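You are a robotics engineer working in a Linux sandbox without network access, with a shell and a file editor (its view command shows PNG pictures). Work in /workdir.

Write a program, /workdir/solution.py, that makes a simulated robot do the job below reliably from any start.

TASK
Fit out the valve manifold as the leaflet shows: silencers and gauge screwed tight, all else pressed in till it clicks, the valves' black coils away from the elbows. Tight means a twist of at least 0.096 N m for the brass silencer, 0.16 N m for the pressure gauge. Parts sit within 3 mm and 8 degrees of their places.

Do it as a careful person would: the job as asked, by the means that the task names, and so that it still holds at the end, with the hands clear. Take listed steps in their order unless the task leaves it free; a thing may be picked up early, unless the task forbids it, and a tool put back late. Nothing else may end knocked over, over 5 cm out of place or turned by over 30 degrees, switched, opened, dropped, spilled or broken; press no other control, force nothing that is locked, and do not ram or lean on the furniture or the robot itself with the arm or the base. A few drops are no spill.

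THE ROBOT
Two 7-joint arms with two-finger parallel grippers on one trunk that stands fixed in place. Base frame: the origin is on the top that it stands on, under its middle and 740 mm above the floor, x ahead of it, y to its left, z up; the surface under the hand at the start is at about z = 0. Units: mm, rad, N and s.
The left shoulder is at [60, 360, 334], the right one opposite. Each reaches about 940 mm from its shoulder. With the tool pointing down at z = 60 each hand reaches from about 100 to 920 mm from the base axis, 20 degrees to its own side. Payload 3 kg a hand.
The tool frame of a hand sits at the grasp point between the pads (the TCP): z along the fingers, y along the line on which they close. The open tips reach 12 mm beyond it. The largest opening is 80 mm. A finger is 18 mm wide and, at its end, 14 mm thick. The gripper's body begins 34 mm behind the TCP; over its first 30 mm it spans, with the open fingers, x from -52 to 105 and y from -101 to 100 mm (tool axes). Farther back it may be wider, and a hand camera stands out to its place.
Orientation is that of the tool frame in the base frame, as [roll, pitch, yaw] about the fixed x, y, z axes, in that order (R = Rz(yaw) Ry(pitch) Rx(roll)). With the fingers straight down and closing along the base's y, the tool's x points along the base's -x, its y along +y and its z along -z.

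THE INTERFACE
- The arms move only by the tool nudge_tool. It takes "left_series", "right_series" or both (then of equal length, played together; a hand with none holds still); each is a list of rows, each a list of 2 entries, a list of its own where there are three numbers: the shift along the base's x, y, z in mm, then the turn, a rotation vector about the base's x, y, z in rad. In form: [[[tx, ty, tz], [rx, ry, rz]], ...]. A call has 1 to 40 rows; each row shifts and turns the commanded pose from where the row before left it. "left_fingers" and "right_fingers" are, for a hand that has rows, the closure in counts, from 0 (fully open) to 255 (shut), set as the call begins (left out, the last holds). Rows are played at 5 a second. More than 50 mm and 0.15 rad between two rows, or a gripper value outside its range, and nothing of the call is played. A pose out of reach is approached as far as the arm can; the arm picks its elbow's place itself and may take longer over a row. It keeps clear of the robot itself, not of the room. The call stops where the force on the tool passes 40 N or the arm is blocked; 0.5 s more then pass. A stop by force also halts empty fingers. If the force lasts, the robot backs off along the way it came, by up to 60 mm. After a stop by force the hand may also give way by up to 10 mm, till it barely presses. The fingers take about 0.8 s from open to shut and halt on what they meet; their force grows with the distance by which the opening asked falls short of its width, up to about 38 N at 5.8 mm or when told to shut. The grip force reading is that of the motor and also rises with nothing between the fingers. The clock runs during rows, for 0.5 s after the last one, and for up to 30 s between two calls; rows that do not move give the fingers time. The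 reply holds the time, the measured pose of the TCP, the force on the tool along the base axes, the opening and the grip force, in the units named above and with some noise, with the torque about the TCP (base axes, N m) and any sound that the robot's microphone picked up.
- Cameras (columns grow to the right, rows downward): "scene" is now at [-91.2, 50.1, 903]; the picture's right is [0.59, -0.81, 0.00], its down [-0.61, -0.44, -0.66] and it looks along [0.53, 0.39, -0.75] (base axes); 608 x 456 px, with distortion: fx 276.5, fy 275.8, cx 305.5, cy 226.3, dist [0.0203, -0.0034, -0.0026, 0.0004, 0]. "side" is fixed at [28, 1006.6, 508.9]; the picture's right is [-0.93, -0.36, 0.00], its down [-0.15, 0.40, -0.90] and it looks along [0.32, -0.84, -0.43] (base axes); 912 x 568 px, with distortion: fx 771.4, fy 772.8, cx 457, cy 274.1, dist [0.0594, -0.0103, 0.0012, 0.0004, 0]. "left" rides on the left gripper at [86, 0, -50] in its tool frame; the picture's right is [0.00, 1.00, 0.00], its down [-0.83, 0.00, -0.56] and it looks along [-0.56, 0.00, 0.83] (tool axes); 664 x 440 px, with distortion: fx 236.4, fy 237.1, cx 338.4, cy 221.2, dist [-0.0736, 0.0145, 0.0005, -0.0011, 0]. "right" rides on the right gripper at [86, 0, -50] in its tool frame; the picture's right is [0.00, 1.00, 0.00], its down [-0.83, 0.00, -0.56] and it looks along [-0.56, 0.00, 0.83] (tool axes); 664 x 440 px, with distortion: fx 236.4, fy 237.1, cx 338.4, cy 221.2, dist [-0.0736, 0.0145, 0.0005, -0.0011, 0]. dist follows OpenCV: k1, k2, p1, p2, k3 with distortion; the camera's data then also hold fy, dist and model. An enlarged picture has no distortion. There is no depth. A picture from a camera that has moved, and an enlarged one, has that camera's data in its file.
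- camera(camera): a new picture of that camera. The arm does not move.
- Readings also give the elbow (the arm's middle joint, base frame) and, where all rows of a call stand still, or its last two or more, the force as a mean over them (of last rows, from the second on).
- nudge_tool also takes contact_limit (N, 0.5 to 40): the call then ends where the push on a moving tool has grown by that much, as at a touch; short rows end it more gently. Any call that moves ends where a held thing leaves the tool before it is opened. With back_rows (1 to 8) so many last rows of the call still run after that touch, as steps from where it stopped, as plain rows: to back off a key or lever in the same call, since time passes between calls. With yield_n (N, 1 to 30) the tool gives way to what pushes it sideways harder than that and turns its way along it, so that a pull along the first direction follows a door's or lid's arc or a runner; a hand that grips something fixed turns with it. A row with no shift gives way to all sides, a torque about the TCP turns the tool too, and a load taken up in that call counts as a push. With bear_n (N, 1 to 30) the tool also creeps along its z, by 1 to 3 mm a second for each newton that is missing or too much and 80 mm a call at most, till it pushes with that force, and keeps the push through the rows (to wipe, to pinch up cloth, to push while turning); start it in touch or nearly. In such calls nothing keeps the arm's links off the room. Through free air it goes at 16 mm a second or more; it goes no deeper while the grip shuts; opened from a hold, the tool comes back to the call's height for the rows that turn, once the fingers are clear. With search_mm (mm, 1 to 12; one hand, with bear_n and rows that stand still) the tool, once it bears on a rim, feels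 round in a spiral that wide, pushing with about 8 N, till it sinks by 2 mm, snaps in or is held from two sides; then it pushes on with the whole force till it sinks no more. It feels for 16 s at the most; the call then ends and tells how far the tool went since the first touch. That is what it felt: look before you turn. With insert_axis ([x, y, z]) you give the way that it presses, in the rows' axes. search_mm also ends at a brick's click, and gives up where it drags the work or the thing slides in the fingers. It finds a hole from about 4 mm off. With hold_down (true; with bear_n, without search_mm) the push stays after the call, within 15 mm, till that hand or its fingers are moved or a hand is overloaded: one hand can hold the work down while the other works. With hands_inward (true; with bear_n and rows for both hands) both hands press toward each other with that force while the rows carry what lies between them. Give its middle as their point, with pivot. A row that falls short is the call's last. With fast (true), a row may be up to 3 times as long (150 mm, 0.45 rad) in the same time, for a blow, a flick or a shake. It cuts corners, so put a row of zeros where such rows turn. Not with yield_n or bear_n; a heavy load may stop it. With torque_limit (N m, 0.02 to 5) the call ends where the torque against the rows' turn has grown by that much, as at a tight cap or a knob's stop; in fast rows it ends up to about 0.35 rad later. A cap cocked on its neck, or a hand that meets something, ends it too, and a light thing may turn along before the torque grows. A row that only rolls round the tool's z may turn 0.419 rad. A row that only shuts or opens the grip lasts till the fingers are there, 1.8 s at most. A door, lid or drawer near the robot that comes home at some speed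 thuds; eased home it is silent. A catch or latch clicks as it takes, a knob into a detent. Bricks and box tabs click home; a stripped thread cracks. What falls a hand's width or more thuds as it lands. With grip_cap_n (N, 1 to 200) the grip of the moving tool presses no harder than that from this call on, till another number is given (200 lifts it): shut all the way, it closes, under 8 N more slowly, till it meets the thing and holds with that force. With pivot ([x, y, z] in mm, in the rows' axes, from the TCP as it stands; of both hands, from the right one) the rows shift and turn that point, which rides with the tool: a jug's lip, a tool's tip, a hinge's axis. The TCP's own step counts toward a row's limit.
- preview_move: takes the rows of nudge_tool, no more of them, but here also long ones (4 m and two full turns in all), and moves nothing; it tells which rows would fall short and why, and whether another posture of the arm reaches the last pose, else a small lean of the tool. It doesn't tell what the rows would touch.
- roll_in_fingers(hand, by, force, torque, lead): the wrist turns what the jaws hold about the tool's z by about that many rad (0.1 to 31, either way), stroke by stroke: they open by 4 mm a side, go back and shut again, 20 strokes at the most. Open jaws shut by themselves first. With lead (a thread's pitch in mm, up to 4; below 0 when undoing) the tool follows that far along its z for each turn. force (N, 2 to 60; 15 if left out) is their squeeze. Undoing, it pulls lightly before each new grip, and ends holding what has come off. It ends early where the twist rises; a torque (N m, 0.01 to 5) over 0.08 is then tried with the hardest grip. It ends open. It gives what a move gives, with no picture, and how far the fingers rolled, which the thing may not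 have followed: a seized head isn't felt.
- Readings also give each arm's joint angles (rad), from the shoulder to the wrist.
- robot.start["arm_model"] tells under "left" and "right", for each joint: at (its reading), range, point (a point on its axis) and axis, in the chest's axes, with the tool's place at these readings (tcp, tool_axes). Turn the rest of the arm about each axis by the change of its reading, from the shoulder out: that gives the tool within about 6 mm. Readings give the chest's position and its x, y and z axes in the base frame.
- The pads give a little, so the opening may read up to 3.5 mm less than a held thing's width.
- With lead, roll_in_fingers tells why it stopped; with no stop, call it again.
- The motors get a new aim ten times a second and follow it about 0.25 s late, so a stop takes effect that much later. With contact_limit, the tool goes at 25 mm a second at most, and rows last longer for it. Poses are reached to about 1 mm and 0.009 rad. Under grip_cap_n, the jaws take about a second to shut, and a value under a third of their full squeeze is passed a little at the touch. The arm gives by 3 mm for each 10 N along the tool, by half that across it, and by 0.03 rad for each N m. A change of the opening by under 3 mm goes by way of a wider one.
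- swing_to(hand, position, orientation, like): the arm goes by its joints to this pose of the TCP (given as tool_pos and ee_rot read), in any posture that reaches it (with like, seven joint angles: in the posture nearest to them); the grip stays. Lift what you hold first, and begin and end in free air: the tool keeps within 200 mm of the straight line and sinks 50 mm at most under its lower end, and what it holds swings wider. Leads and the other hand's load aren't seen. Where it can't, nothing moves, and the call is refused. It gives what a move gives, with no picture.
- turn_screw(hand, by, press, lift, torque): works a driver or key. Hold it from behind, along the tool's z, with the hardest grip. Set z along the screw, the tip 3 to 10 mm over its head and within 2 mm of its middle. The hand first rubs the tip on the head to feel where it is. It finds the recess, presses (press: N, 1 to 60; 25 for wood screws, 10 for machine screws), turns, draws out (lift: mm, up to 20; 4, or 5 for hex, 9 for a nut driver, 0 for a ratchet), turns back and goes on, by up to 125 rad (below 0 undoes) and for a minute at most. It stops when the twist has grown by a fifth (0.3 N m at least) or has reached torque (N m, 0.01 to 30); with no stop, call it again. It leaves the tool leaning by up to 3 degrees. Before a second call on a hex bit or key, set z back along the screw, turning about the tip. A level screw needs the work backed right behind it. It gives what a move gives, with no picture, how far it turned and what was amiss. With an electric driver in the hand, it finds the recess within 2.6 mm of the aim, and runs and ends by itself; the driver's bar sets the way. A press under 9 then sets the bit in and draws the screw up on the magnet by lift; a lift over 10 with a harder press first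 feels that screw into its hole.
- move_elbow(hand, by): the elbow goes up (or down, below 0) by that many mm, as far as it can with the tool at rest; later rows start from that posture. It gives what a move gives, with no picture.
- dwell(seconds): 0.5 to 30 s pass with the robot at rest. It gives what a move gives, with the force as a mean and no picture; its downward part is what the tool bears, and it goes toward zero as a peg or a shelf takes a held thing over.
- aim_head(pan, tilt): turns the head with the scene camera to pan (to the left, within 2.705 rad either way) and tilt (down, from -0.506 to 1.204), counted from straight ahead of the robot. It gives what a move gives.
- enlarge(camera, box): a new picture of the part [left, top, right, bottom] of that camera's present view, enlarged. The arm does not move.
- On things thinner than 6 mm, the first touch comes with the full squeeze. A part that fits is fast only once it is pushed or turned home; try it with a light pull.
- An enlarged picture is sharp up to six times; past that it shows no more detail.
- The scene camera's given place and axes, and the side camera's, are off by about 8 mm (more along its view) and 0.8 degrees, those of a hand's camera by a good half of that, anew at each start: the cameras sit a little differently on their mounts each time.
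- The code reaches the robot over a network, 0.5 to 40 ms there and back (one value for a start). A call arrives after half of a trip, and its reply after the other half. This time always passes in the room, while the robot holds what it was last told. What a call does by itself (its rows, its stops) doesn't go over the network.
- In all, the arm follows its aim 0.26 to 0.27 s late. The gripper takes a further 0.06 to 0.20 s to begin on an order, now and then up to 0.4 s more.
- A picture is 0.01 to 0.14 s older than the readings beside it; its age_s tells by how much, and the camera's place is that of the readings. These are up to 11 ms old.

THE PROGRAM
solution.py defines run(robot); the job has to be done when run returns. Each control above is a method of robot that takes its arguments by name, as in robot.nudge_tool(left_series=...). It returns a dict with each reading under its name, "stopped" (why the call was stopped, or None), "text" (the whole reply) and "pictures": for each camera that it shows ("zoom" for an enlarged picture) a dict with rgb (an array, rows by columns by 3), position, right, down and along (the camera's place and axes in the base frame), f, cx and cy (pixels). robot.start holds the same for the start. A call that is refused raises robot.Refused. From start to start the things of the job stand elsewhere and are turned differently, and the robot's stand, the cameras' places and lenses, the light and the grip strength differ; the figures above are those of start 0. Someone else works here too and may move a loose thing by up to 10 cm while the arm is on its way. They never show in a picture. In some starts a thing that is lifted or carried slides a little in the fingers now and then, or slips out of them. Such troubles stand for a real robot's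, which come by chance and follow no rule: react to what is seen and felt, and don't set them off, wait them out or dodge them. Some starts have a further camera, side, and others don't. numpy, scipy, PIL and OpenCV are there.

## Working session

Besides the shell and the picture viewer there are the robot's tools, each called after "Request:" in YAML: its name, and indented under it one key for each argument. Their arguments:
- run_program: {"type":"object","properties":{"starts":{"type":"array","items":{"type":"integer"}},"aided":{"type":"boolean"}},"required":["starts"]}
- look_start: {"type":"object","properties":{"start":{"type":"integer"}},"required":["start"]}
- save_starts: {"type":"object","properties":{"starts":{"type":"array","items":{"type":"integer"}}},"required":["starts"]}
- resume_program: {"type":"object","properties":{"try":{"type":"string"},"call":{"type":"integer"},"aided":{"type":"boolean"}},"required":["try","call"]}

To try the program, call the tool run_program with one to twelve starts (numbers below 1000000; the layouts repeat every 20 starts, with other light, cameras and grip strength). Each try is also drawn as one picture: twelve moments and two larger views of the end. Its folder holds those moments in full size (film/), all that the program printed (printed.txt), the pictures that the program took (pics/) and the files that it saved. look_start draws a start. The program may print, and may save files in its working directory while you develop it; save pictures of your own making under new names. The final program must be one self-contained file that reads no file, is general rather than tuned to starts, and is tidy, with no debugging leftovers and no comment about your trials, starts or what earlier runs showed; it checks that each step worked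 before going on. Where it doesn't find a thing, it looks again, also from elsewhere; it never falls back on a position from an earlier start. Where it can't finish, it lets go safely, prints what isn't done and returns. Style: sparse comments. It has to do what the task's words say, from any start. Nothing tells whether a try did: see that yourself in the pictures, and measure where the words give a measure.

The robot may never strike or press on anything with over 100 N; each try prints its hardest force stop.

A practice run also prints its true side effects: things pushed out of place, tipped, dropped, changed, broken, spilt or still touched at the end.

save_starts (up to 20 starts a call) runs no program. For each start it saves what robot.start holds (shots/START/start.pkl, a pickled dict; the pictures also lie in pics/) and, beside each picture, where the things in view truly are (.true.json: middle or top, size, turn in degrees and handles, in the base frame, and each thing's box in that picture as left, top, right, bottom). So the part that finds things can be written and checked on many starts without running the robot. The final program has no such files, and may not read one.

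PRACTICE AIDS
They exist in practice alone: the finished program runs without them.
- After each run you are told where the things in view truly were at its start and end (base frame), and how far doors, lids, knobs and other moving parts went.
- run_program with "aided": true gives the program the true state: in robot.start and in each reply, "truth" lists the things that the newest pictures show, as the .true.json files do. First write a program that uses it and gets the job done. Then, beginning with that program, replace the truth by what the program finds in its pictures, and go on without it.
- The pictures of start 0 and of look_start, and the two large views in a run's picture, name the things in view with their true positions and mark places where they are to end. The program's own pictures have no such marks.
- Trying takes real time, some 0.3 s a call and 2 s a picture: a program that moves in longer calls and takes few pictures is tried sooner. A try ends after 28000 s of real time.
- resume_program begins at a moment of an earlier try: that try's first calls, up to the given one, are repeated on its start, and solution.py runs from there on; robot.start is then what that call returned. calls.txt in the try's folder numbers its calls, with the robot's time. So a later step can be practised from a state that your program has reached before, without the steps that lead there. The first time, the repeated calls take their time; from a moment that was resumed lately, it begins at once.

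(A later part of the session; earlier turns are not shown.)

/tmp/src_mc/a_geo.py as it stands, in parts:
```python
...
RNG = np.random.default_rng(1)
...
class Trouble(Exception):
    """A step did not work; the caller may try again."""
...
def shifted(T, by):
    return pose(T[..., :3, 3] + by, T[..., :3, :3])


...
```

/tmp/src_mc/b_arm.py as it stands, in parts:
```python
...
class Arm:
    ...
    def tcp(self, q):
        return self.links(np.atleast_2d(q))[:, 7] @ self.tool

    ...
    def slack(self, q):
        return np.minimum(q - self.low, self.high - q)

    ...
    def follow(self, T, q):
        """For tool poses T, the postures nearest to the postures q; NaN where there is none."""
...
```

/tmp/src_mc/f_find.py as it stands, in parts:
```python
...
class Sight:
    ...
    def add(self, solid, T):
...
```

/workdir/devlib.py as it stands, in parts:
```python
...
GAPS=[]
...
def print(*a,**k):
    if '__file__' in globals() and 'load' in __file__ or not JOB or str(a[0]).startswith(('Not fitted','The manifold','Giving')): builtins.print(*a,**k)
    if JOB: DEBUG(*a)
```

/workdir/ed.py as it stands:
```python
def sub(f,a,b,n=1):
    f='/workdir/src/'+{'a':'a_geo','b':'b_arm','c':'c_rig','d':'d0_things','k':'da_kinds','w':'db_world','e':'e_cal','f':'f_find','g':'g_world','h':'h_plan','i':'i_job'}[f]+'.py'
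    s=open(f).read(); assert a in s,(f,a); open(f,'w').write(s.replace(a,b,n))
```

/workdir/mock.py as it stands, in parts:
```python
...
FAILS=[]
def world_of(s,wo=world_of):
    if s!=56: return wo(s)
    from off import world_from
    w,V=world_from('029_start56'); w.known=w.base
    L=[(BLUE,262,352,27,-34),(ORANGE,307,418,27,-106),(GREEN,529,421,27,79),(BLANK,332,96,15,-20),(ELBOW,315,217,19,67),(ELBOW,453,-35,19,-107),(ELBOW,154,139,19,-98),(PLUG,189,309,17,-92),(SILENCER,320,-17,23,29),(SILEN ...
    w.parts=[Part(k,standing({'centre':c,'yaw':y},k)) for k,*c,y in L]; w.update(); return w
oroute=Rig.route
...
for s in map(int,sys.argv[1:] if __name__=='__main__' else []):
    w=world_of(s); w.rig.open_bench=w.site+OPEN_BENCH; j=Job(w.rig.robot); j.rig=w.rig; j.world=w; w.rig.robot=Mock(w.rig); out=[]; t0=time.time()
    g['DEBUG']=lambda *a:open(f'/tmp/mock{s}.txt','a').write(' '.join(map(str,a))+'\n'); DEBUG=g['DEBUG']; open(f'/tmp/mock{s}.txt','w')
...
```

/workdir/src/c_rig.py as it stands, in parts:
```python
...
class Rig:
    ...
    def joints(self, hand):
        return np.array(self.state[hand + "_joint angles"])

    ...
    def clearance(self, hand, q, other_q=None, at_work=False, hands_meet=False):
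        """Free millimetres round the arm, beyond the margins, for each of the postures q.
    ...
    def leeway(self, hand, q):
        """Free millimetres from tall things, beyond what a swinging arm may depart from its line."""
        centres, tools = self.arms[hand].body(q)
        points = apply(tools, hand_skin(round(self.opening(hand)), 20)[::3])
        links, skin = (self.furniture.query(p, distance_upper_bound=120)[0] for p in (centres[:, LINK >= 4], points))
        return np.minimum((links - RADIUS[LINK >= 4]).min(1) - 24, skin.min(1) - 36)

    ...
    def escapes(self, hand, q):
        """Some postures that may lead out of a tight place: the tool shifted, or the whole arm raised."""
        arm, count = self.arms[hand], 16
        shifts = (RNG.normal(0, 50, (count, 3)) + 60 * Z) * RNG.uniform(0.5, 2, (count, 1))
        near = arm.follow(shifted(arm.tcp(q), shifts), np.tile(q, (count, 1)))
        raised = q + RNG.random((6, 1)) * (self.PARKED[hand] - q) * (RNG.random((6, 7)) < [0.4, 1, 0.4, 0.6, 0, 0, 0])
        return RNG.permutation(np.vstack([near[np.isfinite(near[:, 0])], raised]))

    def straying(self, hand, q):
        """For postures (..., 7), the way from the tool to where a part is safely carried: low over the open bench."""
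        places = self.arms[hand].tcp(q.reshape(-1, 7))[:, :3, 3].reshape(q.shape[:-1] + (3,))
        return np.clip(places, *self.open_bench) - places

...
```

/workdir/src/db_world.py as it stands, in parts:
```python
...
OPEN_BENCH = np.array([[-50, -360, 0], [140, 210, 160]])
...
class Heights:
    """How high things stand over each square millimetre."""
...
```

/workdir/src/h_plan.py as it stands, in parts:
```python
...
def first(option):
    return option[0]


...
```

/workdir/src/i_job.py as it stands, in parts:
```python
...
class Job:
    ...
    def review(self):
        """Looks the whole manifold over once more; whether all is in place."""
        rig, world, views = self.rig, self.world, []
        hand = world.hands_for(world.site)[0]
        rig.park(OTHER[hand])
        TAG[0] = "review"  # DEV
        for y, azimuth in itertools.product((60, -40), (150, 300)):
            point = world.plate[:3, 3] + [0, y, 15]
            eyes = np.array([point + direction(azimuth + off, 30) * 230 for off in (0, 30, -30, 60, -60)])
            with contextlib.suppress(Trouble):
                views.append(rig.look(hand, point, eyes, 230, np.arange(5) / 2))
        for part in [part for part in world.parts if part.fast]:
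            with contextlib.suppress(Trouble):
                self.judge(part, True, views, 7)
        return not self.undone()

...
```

```bash
cd /workdir; sed -n '/    def route/,/no free way/p' src/c_rig.py; mkdir -p /tmp/fl; cp /tmp/fails*.pkl /tmp/fl/; cat > z7.py <<'EOF'
from mock import *
import mock
for s in map(int,sys.argv[1:]):
    w=world_of(s); rig=w.rig; rig.open_bench=w.site+OPEN_BENCH
    for h,goal,state,loads,floor in pickle.load(open(f'/tmp/fl/fails{s}.pkl','rb')):
        rig.state,rig.loads,rig.floor=state,loads,Heights(floor.astype(np.float32)); e=np.array([rig.joints(h),goal])
        c=rig.clearance(h,e); k=np.array(GAPS).argmin(0); out=[]; t0=time.time()
        for _ in range(2):
            try: out.append(len(oroute(rig,h,goal,True)))
            except Trouble: out.append(0)
        print(s,h[0],len(loads[h])>0,e[0].round(1),goal.round(1),rig.arms[h].tcp(e)[:,:3,3].round().tolist(),c.round(),k,rig.leeway(h,e).round(),out,round(time.time()-t0),flush=True)
EOF
ls /tmp/fl; (timeout 280 python z7.py 28 22 32 > /tmp/n0.txt 2>&1 &) ; timeout 280 python z7.py 37 29 56 21; sleep 30; cat /tmp/n0.txt
```

```text
    def route(self, hand, goal, direct):
        """Postures that lead to the goal through free air."""
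        arm, start, loaded = self.arms[hand], self.joints(hand), len(self.loads[hand])
        ends = {room: np.minimum(room(hand, np.array([start, goal])) - 2, 0) for room in (self.clearance, self.leeway)}

        def passable(a, b):
            q = np.linspace(a, b, int(np.abs(b - a).max() / 0.035) + 4)
            away = np.abs(q[:, None] - [start, goal]).max(2)
            return all((room(hand, q[k::4]) >= np.minimum(ends[room] + 150 * away[k::4], 8).min(1)).all()
                       for k in (2, 0, 1, 3) for room in ends)

        def risk(a, b):
            return np.linalg.norm(self.straying(hand, np.linspace(a, b, 6)[1:-1]), axis=-1).mean(0) / 15

        nodes, known = np.array([start, goal]), {(0, 1): direct and passable(start, goal)}
        if known[0, 1] and (not loaded or risk(start, goal) < 0.5):
            return [goal]
        for spread in (0.15, 0.25, 0.35, 0.5, 0.7):
            q = start + RNG.random((60, 1)) * (goal - start) + RNG.normal(0, spread, (60, 7))
            low = arm.follow(shifted(arm.tcp(q), self.straying(hand, q)), q) if loaded else q[:0]
            q[:, 1] -= RNG.random(60) * 0.4
            for q in (self.escapes(hand, start), self.escapes(hand, goal), low[arm.slack(low).min(1) > 0.2],
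                      np.clip(q, arm.low + 0.22, arm.high - 0.22)):
                nodes = np.vstack([nodes, q[self.clearance(hand, q) > 14][:14]])
            cost = np.linalg.norm(nodes[:, None] - nodes, axis=2)
            cost += 0.4 + (cost * [risk(q, nodes) for q in nodes] if loaded else 0)
            for _ in range(60):
                for (i, j), free in known.items():
                    cost[i, j] = cost[j, i] = cost[i, j] if free else 0
                before = dijkstra(cost, indices=1, return_predecessors=True)[1]
                if before[0] < 0:
                    break
                path = [0]
                while path[-1] != 1:
                    path.append(before[path[-1]])
                for edge in zip(path, path[1:]):
                    if edge not in known:
                        known[edge] = passable(*nodes[list(edge)])
                    if not known[edge]:
                        break
                else:
                    return list(nodes[path[1:]])
        raise Trouble("no free way for the arm")
fails21.pkl
fails22.pkl
fails25.pkl
fails28.pkl
fails29.pkl
fails32.pkl
fails37.pkl
fails56.pkl
37 l False [ 0.1 -0.4  0.   0.9  0.   1.3  0. ] [ 0.2  0.3 -0.4  2.5 -0.5  0.3  1.6] [[327.0, 320.0, 1070.0], [535.0, 443.0, 96.0]] [43.  4.] [3 7] [ inf -20.] [2, 0] 10
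37 l False [ 0.1 -0.4  0.   0.9  0.   1.3  0. ] [-0.1  0.3 -0.1  2.5 -0.7  0.3 -1.4] [[327.0, 320.0, 1070.0], [535.0, 444.0, 96.0]] [43.  4.] [3 7] [ inf -20.] [0, 2] 8
37 l False [ 0.1 -0.4  0.   0.9  0.   1.3  0. ] [-0.1  0.3 -0.1  2.5 -0.7  0.3 -1.4] [[327.0, 320.0, 1070.0], [535.0, 444.0, 96.0]] [43.  4.] [3 7] [ inf -20.] [0, 2] 7
37 l False [ 0.1 -0.4  0.   0.9  0.   1.3  0. ] [ 0.2  0.3 -0.4  2.5 -0.5  0.3  1.6] [[327.0, 320.0, 1070.0], [535.0, 443.0, 96.0]] [43.  4.] [3 7] [ inf -20.] [2, 2] 5
29 l False [ 0.1 -0.4  0.   0.9  0.   1.3  0. ] [ 0.2  0.3 -0.4  2.5 -0.5  0.3  1.6] [[327.0, 320.0, 1070.0], [535.0, 444.0, 96.0]] [169.  10.] [4 7] [ inf -32.] [0, 0] 11
29 l False [ 0.1 -0.4  0.   0.9  0.   1.3  0. ] [-0.1  0.3 -0.1  2.5 -0.7  0.3 -1.4] [[327.0, 320.0, 1070.0], [535.0, 444.0, 96.0]] [169.  10.] [4 7] [ inf -32.] [0, 0] 11
29 l False [ 0.1 -0.4  0.   0.9  0.   1.3  0. ] [-0.1  0.3 -0.1  2.5 -0.7  0.3 -1.4] [[327.0, 320.0, 1070.0], [535.0, 444.0, 96.0]] [169.  10.] [4 7] [ inf -32.] [0, 0] 11
29 l False [ 0.1 -0.4  0.   0.9  0.   1.3  0. ] [ 0.2  0.3 -0.4  2.5 -0.5  0.3  1.6] [[327.0, 320.0, 1070.0], [535.0, 444.0, 96.0]] [169.  10.] [4 7] [ inf -32.] [0, 0] 12
29 r False [ 1.   0.6  0.1  1.8  0.2  0.8 -2.1] [ 1.   0.5 -0.5  2.4 -0.  -0.1 -2.5] [[266.0, 227.0, 107.0], [556.0, -76.0, 82.0]] [23.  2.] [7 7] [inf -5.] [2, 0] 11
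56 l False [ 0.1 -0.4  0.   0.9  0.   1.3  0. ] [ 0.2  0.3 -0.4  2.5 -0.5  0.3  1.6] [[327.0, 320.0, 1070.0], [535.0, 444.0, 96.0]] [53. 10.] [3 7] [ inf -26.] [0, 0] 8
56 l False [ 0.1 -0.4  0.   0.9  0.   1.3  0. ] [-0.1  0.3 -0.1  2.5 -0.7  0.3 -1.4] [[327.0, 320.0, 1070.0], [535.0, 444.0, 96.0]] [53. 10.] [3 7] [ inf -28.] [0, 0] 9
56 l False [ 0.1 -0.4  0.   0.9  0.   1.3  0. ] [-0.1  0.3 -0.1  2.5 -0.7  0.3 -1.4] [[327.0, 320.0, 1070.0], [535.0, 444.0, 96.0]] [53. 10.] [3 7] [ inf -28.] [0, 0] 9
56 l False [ 0.1 -0.4  0.   0.9  0.   1.3  0. ] [ 0.2  0.3 -0.4  2.5 -0.5  0.3  1.6] [[327.0, 320.0, 1070.0], [535.0, 444.0, 96.0]] [53. 10.] [3 7] [ inf -26.] [0, 0] 9
56 r False [ 1.   0.6  0.1  1.8  0.2  0.8 -2.1] [ 1.   0.5 -0.5  2.4 -0.  -0.1 -2.5] [[266.0, 227.0, 107.0], [556.0, -76.0, 82.0]] [23.  2.] [7 7] [ inf -31.] [0, 0] 14
56 l False [ 0.2 -0.5 -0.   1.  -0.   1.3  0. ] [-0.4  0.3  0.2  2.4  0.4  0.6  0.9] [[327.0, 320.0, 1070.0], [529.0, 422.0, 81.0]] [53.  2.] [3 7] [inf -4.] [0, 0] 9
21 l False [ 0.1 -0.4  0.   0.9  0.   1.3  0. ] [ 0.2  0.3 -0.4  2.5 -0.5  0.3  1.6] [[327.0, 320.0, 1070.0], [536.0, 444.0, 96.0]] [43. 11.] [3 7] [ inf -26.] [0, 0] 9
21 l False [ 0.1 -0.4  0.   0.9  0.   1.3  0. ] [-0.1  0.3 -0.1  2.5 -0.7  0.3 -1.4] [[327.0, 320.0, 1070.0], [536.0, 444.0, 96.0]] [43. 11.] [3 7] [ inf -28.] [0, 0] 9
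21 l False [ 0.1 -0.4  0.   0.9  0.   1.3  0. ] [-0.1  0.3 -0.1  2.5 -0.7  0.3 -1.4] [[327.0, 320.0, 1070.0], [536.0, 444.0, 96.0]] [43. 11.] [3 7] [ inf -28.] [0, 0] 9
21 l False [ 0.1 -0.4  0.   0.9  0.   1.3  0. ] [ 0.2  0.3 -0.4  2.5 -0.5  0.3  1.6] [[327.0, 320.0, 1070.0], [536.0, 444.0, 96.0]] [43. 11.] [3 7] [ inf -26.] [0, 0] 8
21 r False [ 1.   0.6  0.1  1.8  0.2  0.8 -2.1] [ 1.   0.5 -0.5  2.4 -0.  -0.1 -2.5] [[267.0, 227.0, 107.0], [556.0, -76.0, 82.0]] [23.  2.] [7 7] [ inf -32.] [0, 0] 13
21 l False [ 0.2 -0.5 -0.   1.  -0.   1.3  0. ] [-0.4  0.3  0.2  2.4  0.4  0.6  0.9] [[327.0, 320.0, 1070.0], [530.0, 422.0, 81.0]] [43.  3.] [3 7] [ inf -14.] [0, 0] 9
28 l False [ 0.2 -0.5 -0.   1.  -0.   1.3  0. ] [-0.2  0.3  0.1  2.4  2.4 -0.3 -1.6] [[327.0, 320.0, 1070.0], [417.0, 520.0, 89.0]] [169.   9.] [4 7] [inf -8.] [0, 0] 12
28 r False [ 0.  -0.4 -0.   0.9 -0.   1.3  0. ] [ 0.6  0.4  0.1  2.2 -0.   0.5 -1. ] [[330.0, -360.0, 1070.0], [488.0, -10.0, 81.0]] [31.  3.] [2 7] [ inf -15.] [0, 0] 10
28 r False [ 0.8  0.8  0.6  1.6 -0.6  0.9 -1.5] [ 0.6  0.4  0.1  2.2 -0.   0.5 -1. ] [[216.0, 313.0, 105.0], [488.0, -10.0, 84.0]] [-8.  6.] [4 7] [ inf -16.] [0, 2] 13
28 r False [ 0.8  0.8  0.6  1.6 -0.6  0.9 -1.5] [ 0.6  0.4  0.1  2.2 -0.   0.5 -1. ] [[216.0, 313.0, 105.0], [488.0, -10.0, 84.0]] [-8.  6.] [4 7] [ inf -16.] [3, 2] 7
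22 l False [ 0.2 -0.5 -0.   1.  -0.   1.3  0. ] [-0.2  0.3  0.1  2.4  2.4 -0.3 -1.6] [[327.0, 320.0, 1070.0], [417.0, 520.0, 89.0]] [43.  9.] [3 7] [ inf -33.] [0, 0] 11
22 r False [ 0.  -0.4 -0.   0.9 -0.   1.3  0. ] [ 0.6  0.4  0.1  2.2 -0.   0.5 -1. ] [[330.0, -360.0, 1070.0], [488.0, -9.0, 81.0]] [ 31. -12.] [2 7] [ inf -32.] [0, 0] 10
22 r False [ 0.8  0.8  0.6  1.6 -0.6  0.9 -1.5] [ 0.6  0.4  0.1  2.2 -0.   0.5 -1. ] [[216.0, 313.0, 105.0], [488.0, -9.0, 84.0]] [-8. -9.] [4 7] [ 49. -33.] [0, 0] 15
22 r False [ 0.8  0.8  0.6  1.6 -0.6  0.9 -1.5] [ 0.6  0.4  0.1  2.2 -0.   0.5 -1. ] [[216.0, 313.0, 105.0], [488.0, -9.0, 84.0]] [-8. -9.] [4 7] [ 49. -33.] [0, 0] 17
22 r False [ 0.  -0.4  0.   1.   0.   1.3  0. ] [ 1.6  0.5 -0.4  2.  -0.6  0.2  1.8] [[330.0, -360.0, 1070.0], [271.0, 290.0, 194.0]] [31. 10.] [2 4] [inf inf] [2, 0] 12
22 r False [ 0.  -0.5 -0.   1.  -0.   1.3  0. ] [ 1.7 -0.2 -0.8  2.7  2.2  0.4 -0.3] [[330.0, -360.0, 1070.0], [318.0, 1.0, 200.0]] [31. 25.] [2 8] [inf inf] [3, 2] 10
32 l False [ 0.2 -0.5 -0.   1.  -0.   1.3  0. ] [-0.2  0.3  0.1  2.4  2.4 -0.3 -1.6] [[327.0, 320.0, 1070.0], [417.0, 520.0, 89.0]] [169.   9.] [4 7] [inf 16.] [2, 2] 6
32 r False [ 0.  -0.4 -0.   0.9 -0.   1.3  0. ] [ 0.6  0.4  0.1  2.2 -0.   0.5 -1. ] [[330.0, -360.0, 1070.0], [488.0, -9.0, 81.0]] [ 31. -12.] [2 7] [ inf -35.] [0, 0] 10
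32 r False [ 0.8  0.8  0.6  1.6 -0.6  0.9 -1.5] [ 0.6  0.4  0.1  2.2 -0.   0.5 -1. ] [[216.0, 313.0, 105.0], [488.0, -10.0, 84.0]] [-8.  6.] [4 7] [ inf -33.] [0, 0] 15
32 r False [ 0.8  0.8  0.6  1.6 -0.6  0.9 -1.5] [ 0.6  0.4  0.1  2.2 -0.   0.5 -1. ] [[216.0, 313.0, 105.0], [488.0, -10.0, 84.0]] [-8.  6.] [4 7] [ inf -33.] [0, 0] 15
32 r False [ 0.  -0.4  0.   1.   0.   1.3  0. ] [ 1.6  0.5 -0.4  2.  -0.6  0.2  1.8] [[330.0, -360.0, 1070.0], [271.0, 290.0, 195.0]] [31. 10.] [2 4] [inf inf] [0, 0] 12
32 r False [ 0.  -0.5 -0.   1.  -0.   1.3  0. ] [ 1.7 -0.2 -0.8  2.7  2.2  0.4 -0.3] [[330.0, -360.0, 1070.0], [318.0, 1.0, 200.0]] [31. 25.] [2 8] [inf inf] [2, 0] 7
```

```bash
cd /workdir; python - <<'EOF'
from ed import sub
s=open('src/c_rig.py').read(); a=s.index('        def passable(a, b):'); b=s.index('        raise Trouble("no free way for the arm")')
s=s[:a]+'''        def free(q):
            """Near the ends of the way, as little room will do as there is at them."""
            away = np.abs(q[:, None] - [start, goal]).max(2)
            return np.all([room(hand, q) >= np.minimum(ends + rise * away, 8).min(1) for room, ends, rise in rooms], 0)

        def passable(a, b):
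            q = np.linspace(a, b, int(np.abs(b - a).max() / 0.035) + 4)
            return all(free(q[k::4]).all() for k in (2, 0, 1, 3))

        def risk(a, b):
            return np.linalg.norm(self.straying(hand, np.linspace(a, b, 6)[1:-1]), axis=-1).mean(0) / 15

        nodes, known = np.array([start, goal]), {(0, 1): direct and passable(start, goal)}
        if known[0, 1] and (not loaded or risk(start, goal) < 0.5):
            return [goal]
        for spread in (0.15, 0.25, 0.35, 0.5, 0.7):
            q = start + RNG.random((60, 1)) * (goal - start) + RNG.normal(0, spread, (60, 7))
            low = arm.follow(shifted(arm.tcp(q), self.straying(hand, q)), q) if loaded else q[:0]
            q[:, 1] -= RNG.random(60) * 0.4
            for q in (self.escapes(hand, start), self.escapes(hand, goal), low[arm.slack(low).min(1) > 0.2],
                      np.clip(q, arm.low + 0.22, arm.high - 0.22)):
                nodes = np.vstack([nodes, q[free(q)][:14]])
            length = np.linalg.norm(nodes[:, None] - nodes, axis=2)
            plain = 0.4 + length + (length * [risk(q, nodes) for q in nodes] if loaded else 0)
            for _ in range(60):
                # Where legs have been found blocked, short ones are tried first.
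                blocked = np.bincount([k for edge in known if not known[edge] for k in edge], minlength=len(nodes))
                cost = plain + 0.15 * length * np.add.outer(blocked, blocked)
                for i, j in known:
                    cost[i, j] = cost[j, i] = plain[i, j] * known[i, j]
                before = dijkstra(cost, indices=1, return_predecessors=True)[1]
                if before[0] < 0:
                    break
                path = [0]
                while path[-1] != 1:
                    path.append(before[path[-1]])
                for edge in zip(path, path[1:]):
                    if edge not in known:
                        known[edge] = passable(*nodes[list(edge)])
                    if not known[edge]:
                        break
                else:
                    return list(nodes[path[1:]])
'''+s[b:]
open('src/c_rig.py','w').write(s)
sub('c','''        ends = {room: np.minimum(room(hand, np.array([start, goal])) - 2, 0) for room in (self.clearance, self.leeway)}
''','''        rooms = [(room, np.minimum(room(hand, np.array([start, goal])) - 2, 0), rise)
                 for room, rise in ((self.clearance, 150), (self.leeway, 60))]
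''')
s=open('z7.py').read()
s=s.replace("for s in map(int,sys.argv[1:]):","for s,sel in eval(sys.argv[1]):").replace("in pickle.load(open(f'/tmp/fl/fails{s}.pkl','rb')):","in pickle.load(open(f'/tmp/fl/fails{s}.pkl','rb'))[slice(*sel)]:").replace("range(2)","range(5)").replace("e[0].round(1),goal.round(1),","")
open('z7.py','w').write(s)
s=open('mock.py').read(); s=s.replace("w.rig.open_bench=w.site+OPEN_BENCH;","w.rig.open_bench=w.site+OPEN_BENCH; FAILS.clear();"); open('mock.py','w').write(s)
EOF
(timeout 280 python z7.py "[(28,(0,4)),(22,(4,6))]" > /tmp/n0.txt 2>&1 &) ; timeout 280 python z7.py "[(37,(0,4)),(29,(4,5)),(56,(5,6))]"; sleep 20; cat /tmp/n0.txt
```

```text
37 l False [[327.0, 320.0, 1070.0], [535.0, 443.0, 96.0]] [43.  4.] [3 7] [ inf -20.] [3, 3, 3, 4, 3] 5
37 l False [[327.0, 320.0, 1070.0], [535.0, 444.0, 96.0]] [43.  4.] [3 7] [ inf -20.] [4, 3, 3, 3, 3] 3
37 l False [[327.0, 320.0, 1070.0], [535.0, 444.0, 96.0]] [43.  4.] [3 7] [ inf -20.] [4, 3, 3, 4, 3] 3
37 l False [[327.0, 320.0, 1070.0], [535.0, 443.0, 96.0]] [43.  4.] [3 7] [ inf -20.] [3, 3, 3, 3, 3] 3
29 r False [[266.0, 227.0, 107.0], [556.0, -76.0, 82.0]] [23.  2.] [7 7] [inf -5.] [3, 2, 3, 3, 3] 3
56 l False [[327.0, 320.0, 1070.0], [529.0, 422.0, 81.0]] [53.  2.] [3 7] [inf -4.] [4, 4, 4, 4, 3] 4
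28 l False [[327.0, 320.0, 1070.0], [417.0, 520.0, 89.0]] [169.   9.] [4 7] [inf -8.] [3, 3, 3, 3, 4] 4
28 r False [[330.0, -360.0, 1070.0], [488.0, -10.0, 81.0]] [31.  3.] [2 7] [ inf -15.] [4, 4, 3, 3, 4] 5
28 r False [[216.0, 313.0, 105.0], [488.0, -10.0, 84.0]] [-8.  6.] [4 7] [ inf -16.] [3, 2, 3, 3, 3] 4
28 r False [[216.0, 313.0, 105.0], [488.0, -10.0, 84.0]] [-8.  6.] [4 7] [ inf -16.] [3, 4, 2, 3, 3] 4
22 r False [[330.0, -360.0, 1070.0], [271.0, 290.0, 194.0]] [31. 10.] [2 4] [inf inf] [3, 3, 4, 4, 4] 16
```

```bash
cd /workdir && ls && wc -l src/*.py && cat b.sh && ls runs | tail -15
```

```text
D.pkl
b.sh
cal0.py
cal1.py
cal10.py
cal11.py
cal12.py
cal2.py
cal3.py
cal4.py
cal5.py
cal6.py
cal7.py
cal8.py
cal9.py
clut20.pkl
clut21.pkl
clut22.pkl
clut25.pkl
clut28.pkl
clut29.pkl
clut32.pkl
clut33.pkl
clut34.pkl
clut37.pkl
col0.py
col1.py
cols.pkl
dbg1.py
dbg2.py
dbg3.py
debug.txt
det0.py
det1.py
det2.py
det3.py
det4.py
devlib.py
dg
dump.py
ed.py
fixt.py
fixt2.py
found0.pkl
found12.pkl
found13.pkl
found14.pkl
found2.pkl
found20.pkl
found21.pkl
found22.pkl
found25.pkl
found28.pkl
found29.pkl
found32.pkl
found33.pkl
found34.pkl
found37.pkl
found5.pkl
found8.pkl
found9.pkl
kin.py
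kin0.py
lib0.py
load.py
m006.pkl
m1.py
m10.py
m11.py
m2.py
m2h.py
m3.py
m4.py
m5.py
m6.py
m7.py
m8.py
m9.py
m_probe.py
m_state.py
m_swing.py
m_twist.py
mem.py
mock.py
mon.sh
mont.py
near20.pkl
near21.pkl
near22.pkl
near25.pkl
near28.pkl
near29.pkl
near32.pkl
near33.pkl
near34.pkl
near37.pkl
o1.txt
o2.txt
off.py
p0.py
p1.py
p2.py
pics
plan0.py
prep.pkl
prep.py
prof.py
raw.py
robust.py
runs
shape.py
shape2.py
shots
solution.py
src
start0
story.py
t1.py
t2.py
t3.py
t4.py
t5.py
t6.py
t7.py
t8.py
t9.py
tru.py
two.sh
v
x1.py
x2.py
x3.py
x4.py
y1.py
y10.py
y11.py
y2.py
y3.py
y4.py
y5.py
y6.py
y7.py
y8.py
y9.py
z1.py
z2.py
z3.py
z4.py
z5.py
z6.py
z7.py
   142 src/a_geo.py
   139 src/b_arm.py
   386 src/c_rig.py
   133 src/d0_things.py
    67 src/da_kinds.py
    65 src/db_world.py
    90 src/e_cal.py
   311 src/f_find.py
   203 src/g_world.py
   408 src/h_plan.py
   460 src/i_job.py
  2404 total
#!/bin/bash
cat src/*.py devlib.py "$@" > solution.py && python -c "import ast;ast.parse(open('solution.py').read())"
030_start61
030_start76
031_start12
032_start12
033_start1
034_start51
034_start68
034_start70
034_start72
034_start75
034_start79
034_start92
035_start15
035_start9
036_start75
```

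```bash
cd /workdir && ./b.sh && (timeout 560 python mock.py 28 22 32 20 25 > /tmp/n0.txt 2>&1 &); timeout 560 python mock.py 37 29 56 21 33 34 > /tmp/n1.txt 2>&1; tail -30 /tmp/n0.txt | cut -c1-250; echo; tail -30 /tmp/n1.txt | cut -c1-250
```

```text
28 124s silr silrR put sill pass gaur blul pass oral put orar blar grel elbr elbr elbl plur CARRY n72/891 far17 edge0 high31 near0 right8 []
22 166s silr sill put sill pass gaul pass blul pass !no free way for the arm! pass orar blal pass grer elbr elbr elbrR put elbl pass plurR put plul pass CARRY n71/923 far12 edge2 high0 near0 right0 []
32 186s sill blulA put sill gaur blur oral put oral blal grel elbr elbr put elbr elbrR put elbr plur put plul pass CARRY n71/1105 far75 edge5 high30 near0 right0 []

37 82s silr silr gaur blur oral blal put blar grel pass elbr elbr elblR put elbr plur CARRY n53/942 far7 edge1 high0 near0 right0 []
29 73s silr silr gaul fasten blur oral blal grelR put grer elbr elbr elbrR put elbr plur CARRY n56/765 far82 edge0 high36 near0 right0 []
56 140s plurA put silr silr gaur blur orar blar grel elbr elbr elbr plur CARRY n41/617 far20 edge5 high3 near1 right0 []
21 101s silr silr gaur blur oralR put oral blar put blar grel elbr elbr elblR put elbr plur CARRY n56/897 far76 edge11 high27 near0 right0 []
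33 112s silr silr gaur blur oral pass blar grer elbr elbrR put elbl pass elblR put elbr plur CARRY n41/516 far3 edge0 high0 near0 right0 []
```

```bash
cd /workdir && cat src/a_geo.py src/b_arm.py
```

```text
"""Fits out the valve manifold in the leaflet's order.

The hand cameras are calibrated on the manifold's holes and the parts are found by fitting solid
models to the pictures. A part that lies is set upright by passing it from hand to hand.
"""
import collections
import contextlib
import functools
import itertools
import warnings

import cv2
import numpy as np
from scipy import ndimage
from scipy.optimize import least_squares
from scipy.sparse.csgraph import dijkstra
from scipy.spatial import ConvexHull, cKDTree
from scipy.spatial.transform import Rotation

HANDS = ("left", "right")
OTHER = {"left": "right", "right": "left"}
X, Y, Z = np.eye(3)
RNG = np.random.default_rng(1)
warnings.filterwarnings("ignore", "Gimbal lock")


class Trouble(Exception):
    """A step did not work; the caller may try again."""


class Refusal(Trouble):
    """The robot did not carry out a call."""


class Hopeless(Exception):
    """The job cannot be finished."""


# ---------------------------------------------------------------- geometry

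def unit(v):
    v = np.asarray(v, float)
    return v / np.maximum(np.linalg.norm(v, axis=-1, keepdims=True), 1e-12)


def turn(axis, degrees):
    return Rotation.from_rotvec(unit(axis) * np.radians(degrees)).as_matrix()


def rotvec(R):
    return Rotation.from_matrix(R).as_rotvec()


def pose(p=(0, 0, 0), R=np.eye(3)):
    p, R = np.asarray(p, float), np.asarray(R, float)
    T = np.zeros(np.broadcast_shapes(p.shape[:-1], R.shape[:-2]) + (4, 4))
    T[..., :3, :3], T[..., :3, 3], T[..., 3, 3] = R, p, 1
    return T


def inverse(T):
    R = np.swapaxes(T[..., :3, :3], -1, -2)
    return pose(-(R @ T[..., :3, 3:])[..., 0], R)


def apply(T, points):
    return points @ np.swapaxes(T[..., :3, :3], -1, -2) + T[..., None, :3, 3]


def shifted(T, by):
    return pose(T[..., :3, 3] + by, T[..., :3, :3])


def stepped(T, step):
    """T shifted by step[:3] and turned about its own origin by step[3:], both in base axes."""
    return pose(T[:3, 3] + step[..., :3], Rotation.from_rotvec(step[..., 3:]).as_matrix() @ T[:3, :3])


def difference(A, B):
    return np.r_[B[:3, 3] - A[:3, 3], rotvec(B[:3, :3] @ A[:3, :3].T)]


def gap(A, B):
    """Distance in mm and angle in degrees between two poses."""
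    d = difference(A, B)
    return np.linalg.norm(d[:3]), np.degrees(np.linalg.norm(d[3:]))


def pointing_down(yaw):
    return turn(Z, yaw) @ np.diag([-1.0, 1, -1])


def direction(azimuth, tilt):
    return turn(Z, azimuth) @ turn(Y, tilt) @ Z


def angle_about(axis, a, b):
    return np.arctan2(np.cross(a, b) @ axis, (a * b).sum(-1) - (a @ axis) * (b @ axis))


def two_turns(u, v, a, b):
    """The angles about u and, before that, about v, square to it, that take each a to b; with their rows."""
    square = (a * a).sum(1) - (b @ u) ** 2 - (a @ v) ** 2
    k = np.flatnonzero(square > 0)
    side = np.r_[np.sqrt(square[k]), -np.sqrt(square[k])]
    k = np.r_[k, k]
    between = np.c_[b[k] @ u, a[k] @ v, side] @ [u, v, np.cross(u, v)]
    return k, angle_about(u, between, b[k]), angle_about(v, a[k], between)


def distances(a, b):
    """Between all points of a (..., n, 3) and of b (..., m, 3)."""
    squares = (a * a).sum(-1)[..., None] + (b * b).sum(-1)[..., None, :] - 2 * a @ np.swapaxes(b, -1, -2)
    return np.sqrt(np.maximum(squares, 0))


def batches(items, size):
    return np.array_split(items, len(items) // size + 1)


def box_distance(points, boxes):
    """Least signed distance of points (..., n, 3) to axis-parallel boxes (m, 2, 3)."""
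    least = np.full(points.shape[:-2], np.inf)
    if points.shape[-2] == 0:
        return least
    for low, high in np.asarray(boxes, points.dtype):
        d = np.maximum(low - points, points - high)
        out = np.maximum(d, 0)
        deepest = np.maximum(np.maximum(d[..., 0], d[..., 1]), d[..., 2])
        d = np.sqrt(np.einsum("...k,...k", out, out)) + np.minimum(deepest, 0)
        least = np.minimum(least, d.min(-1))
    return least


def box_skin(boxes, spacing):
    skins = []
    for low, high in np.asarray(boxes, float):
        axes = [np.linspace(a, b, int(np.ceil((b - a) / spacing)) + 1) for a, b in zip(low, high)]
        grid = np.stack(np.meshgrid(*axes), -1).reshape(-1, 3)
        skins.append(grid[((grid == low) | (grid == high)).any(1)])
    return np.vstack(skins)


# ---------------------------------------------------------------- the robot's own shape and reach

CAMERA = pose([86, 0, -50], np.array([[0, 1, 0], [-0.8269, 0, -0.5624], [-0.5624, 0, 0.8269]]).T)
PALM = np.array([[[-21, -97, -60], [21, 97, -34]],
                 [[-14, -103, -100], [14, 103, -38]],
                 [[-29, -92, -105], [29, 92, -60]],
                 [[-53, -18, -85], [-20, 18, -43]],
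                 [[67, -17, -92], [117, 17, -44]],
                 [[20, -10, -112], [86, 10, -60]],
                 [[-45, -45, -165], [45, 45, -105]],
                 [[-36, -92, -148], [36, 90, -105]]], float)
PALM_SKIN = box_skin(PALM, 25)

# Spheres that cover the right arm with all joints at zero: link, centre from the shoulder, radius.
SPHERES = np.array([
    (0, 0, 0, -300, 78), (0, 0, 0, -250, 74), (0, 0, 0, -200, 66), (0, 0, 0, -155, 62),
    (1, 0, 0, -110, 64), (1, 0, -25, -60, 62), (1, 0, 25, -60, 62), (1, 0, -68, 0, 60), (1, 0, 68, 0, 60),
    (1, 0, 0, 0, 60), (2, 0, 0, 100, 70), (2, 0, 0, 190, 62),
    (3, 20, 0, 260, 70), (3, 82, -52, 316, 62), (3, 82, 52, 316, 62),
    (4, 0, 0, 400, 70), (4, 0, 0, 480, 62), (5, 0, 20, 530, 60),
    (5, 0, 75, 580, 45), (5, 0, 80, 640, 42), (5, 0, 70, 700, 56),
    (6, 0, 0, 700, 54), (6, -45, 0, 700, 50), (6, -88, 0, 655, 48), (6, -88, 0, 720, 48)], float)
LINK, RADIUS = SPHERES[:, 0].astype(int), SPHERES[:, 4]


def fingers(opening):
    h = opening / 2
    one = np.array([[[-9, h, -6], [9, h + 14.5, 12]],
                    [[-10.7, h + 8, -14], [10.7, h + 20.5, -6]],
                    [[-10.7, h + 9, -21], [10.7, h + 24, -14]],
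                    [[-10.7, h + 9, -34], [10.7, h + 27, -21]]])
    other = one.copy()
    other[:, :, 1] = -one[:, ::-1, 1]
    return np.vstack([one, other])


@functools.lru_cache(maxsize=None)
def hand_skin(opening, spacing):
    """Points all over a hand, more widely spaced farther from the fingers."""
    parts = (fingers(opening), 1), (PALM[[0, 1, 3, 4]], 2), (PALM[[2, 5, 6, 7]], 5)
    return np.vstack([box_skin(boxes, min(spacing * k, 20)) for boxes, k in parts]).astype(np.float32)


class Arm:
    """Seven joints: the first three meet in the shoulder, the fifth and sixth in the wrist."""

    def __init__(self, model, chest):
        self.at = np.array(model["at"])
        self.low, self.high = np.array(model["range"]).T
        self.points = np.array(model["point"]) + chest
        self.axes = unit(model["axis"])
        self.tool = pose(np.array(model["tcp"]) + chest,
                         Rotation.from_matrix(np.array(model["tool_axes"]).T).as_matrix())
        self.shoulder, self.wrist = (
            self.points[j] + self.axes[j] * ((self.points[j + 1] - self.points[j]) @ self.axes[j]) for j in (0, 4))
        stretched = inverse(self.links(np.zeros((1, 7)))[0, LINK])
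        mirror = [1, -np.sign(self.shoulder[1]), 1]
        self.centres = apply(stretched, (SPHERES[:, 1:4] * mirror + self.shoulder)[:, None])

    def joint(self, j, change):
        cross, change = np.cross(np.eye(3), self.axes[j]), change[:, None, None]
        R = np.eye(3) + np.sin(change) * cross + (1 - np.cos(change)) * (cross @ cross)
        return pose(self.points[j] - R @ self.points[j], R)

    def links(self, q):
        frames = [np.broadcast_to(np.eye(4), (len(q), 4, 4))]
        for j in range(7):
            frames.append(frames[-1] @ self.joint(j, q[:, j] - self.at[j]))
        return np.stack(frames, 1)

    def tcp(self, q):
        return self.links(np.atleast_2d(q))[:, 7] @ self.tool

    def body(self, q):
        """Sphere centres and tool poses for joint angles (n, 7)."""
        frames = self.links(q)
        return apply(frames[:, LINK], self.centres)[:, :, 0], frames[:, 7] @ self.tool

    def slack(self, q):
        return np.minimum(q - self.low, self.high - q)

    def awkwardness(self, q):
        tight = np.maximum(0.45 - self.slack(q), 0)
        straight = np.maximum(0.9 - q[..., 3], 0)
        return 0.8 * q[..., 2] ** 2 + 10 * ((tight ** 2).sum(-1) + straight ** 2) + 0.25 * np.abs(q[..., 4])

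    def solve(self, T, last):
        """All postures for tool poses T with the last joint's angles: the pose's index and the joints."""
        def moved(U, point):
            return apply(U, point[None])[:, 0]

        forearm = T @ inverse(self.tool) @ self.joint(6, self.at[6] - last)
        upper, lower = np.cross(self.axes[3], [self.shoulder, self.wrist] - self.points[3])
        span = ((moved(forearm, self.wrist) - self.shoulder) ** 2).sum(1)
        cosine = (upper @ upper + lower @ lower - span) / 2 / np.linalg.norm(upper) / np.linalg.norm(lower)
        index = np.flatnonzero(np.abs(cosine) < 1)
        folded = angle_about(self.axes[3], lower, upper)
        elbow = folded - np.sign(folded) * np.arccos(cosine[index])
        k, q5, q6 = two_turns(self.axes[4], self.axes[5], moved(inverse(forearm[index]), self.shoulder) - self.wrist,
                              moved(self.joint(3, -elbow), self.shoulder) - self.wrist)
        index, rest = index[k], np.c_[elbow[k], q5, q6]
        R = (forearm[index] @ inverse(self.joint(3, elbow[k]) @ self.joint(4, q5) @ self.joint(5, q6)))[:, :3, :3]
        k, q1, q2 = two_turns(self.axes[0], self.axes[1], np.tile(self.axes[2], (len(R), 1)), R @ self.axes[2])
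        left = np.swapaxes((self.joint(0, q1) @ self.joint(1, q2))[:, :3, :3], 1, 2) @ R[k]
        q3 = angle_about(self.axes[2], self.axes[1], left @ self.axes[1])
        q = np.c_[q1, q2, q3, rest[k], last[index[k]] - self.at[6]] + self.at
        start = (self.low + self.high) / 2 - np.pi
        q = (q - start) % (2 * np.pi) + start
        good = self.slack(q).min(1) > 0.05
        return index[k][good], q[good]

    def postures(self, T):
        last = np.linspace(self.low[6] + 0.1, self.high[6] - 0.1, 56)
        index, q = self.solve(np.repeat(T, len(last), 0), np.tile(last, len(T)))
        if len(T) == 1 and len(q) < 30:
            # A stretched arm swivels far for a small turn of its last joint.
            finer = (np.unique(q[:, 6])[:, None] + np.linspace(-0.04, 0.04, 5)).ravel()
            index, q = self.solve(np.repeat(T, len(finer), 0), finer)
            return 0 * index, q
        return index // len(last), q

    def follow(self, T, q):
        """For tool poses T, the postures nearest to the postures q; NaN where there is none."""
        changes = np.array([-0.3, -0.2, -0.1, -0.05, -0.02, 0, 0.02, 0.05, 0.1, 0.2, 0.3])
        index, found = self.solve(np.repeat(T, len(changes), 0), (q[:, 6:] + changes).ravel())
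        index //= len(changes)
        way = np.linalg.norm(found - q[index], axis=1)
        order = np.argsort(-way)
        order = order[way[order] < 1.2]
        nearest = np.full(q.shape, np.nan)
        nearest[index[order]] = found[order]
        return nearest

    def self_clearance(self, centres, tools):
        near, far = LINK <= 2, LINK >= 5
        outer = np.concatenate([apply(tools, PALM_SKIN), centres[:, far]], 1)
        radii = np.r_[np.zeros(len(PALM_SKIN)), RADIUS[far]]
        return (distances(centres[:, near], outer) - RADIUS[near, None] - radii).min((1, 2))
```

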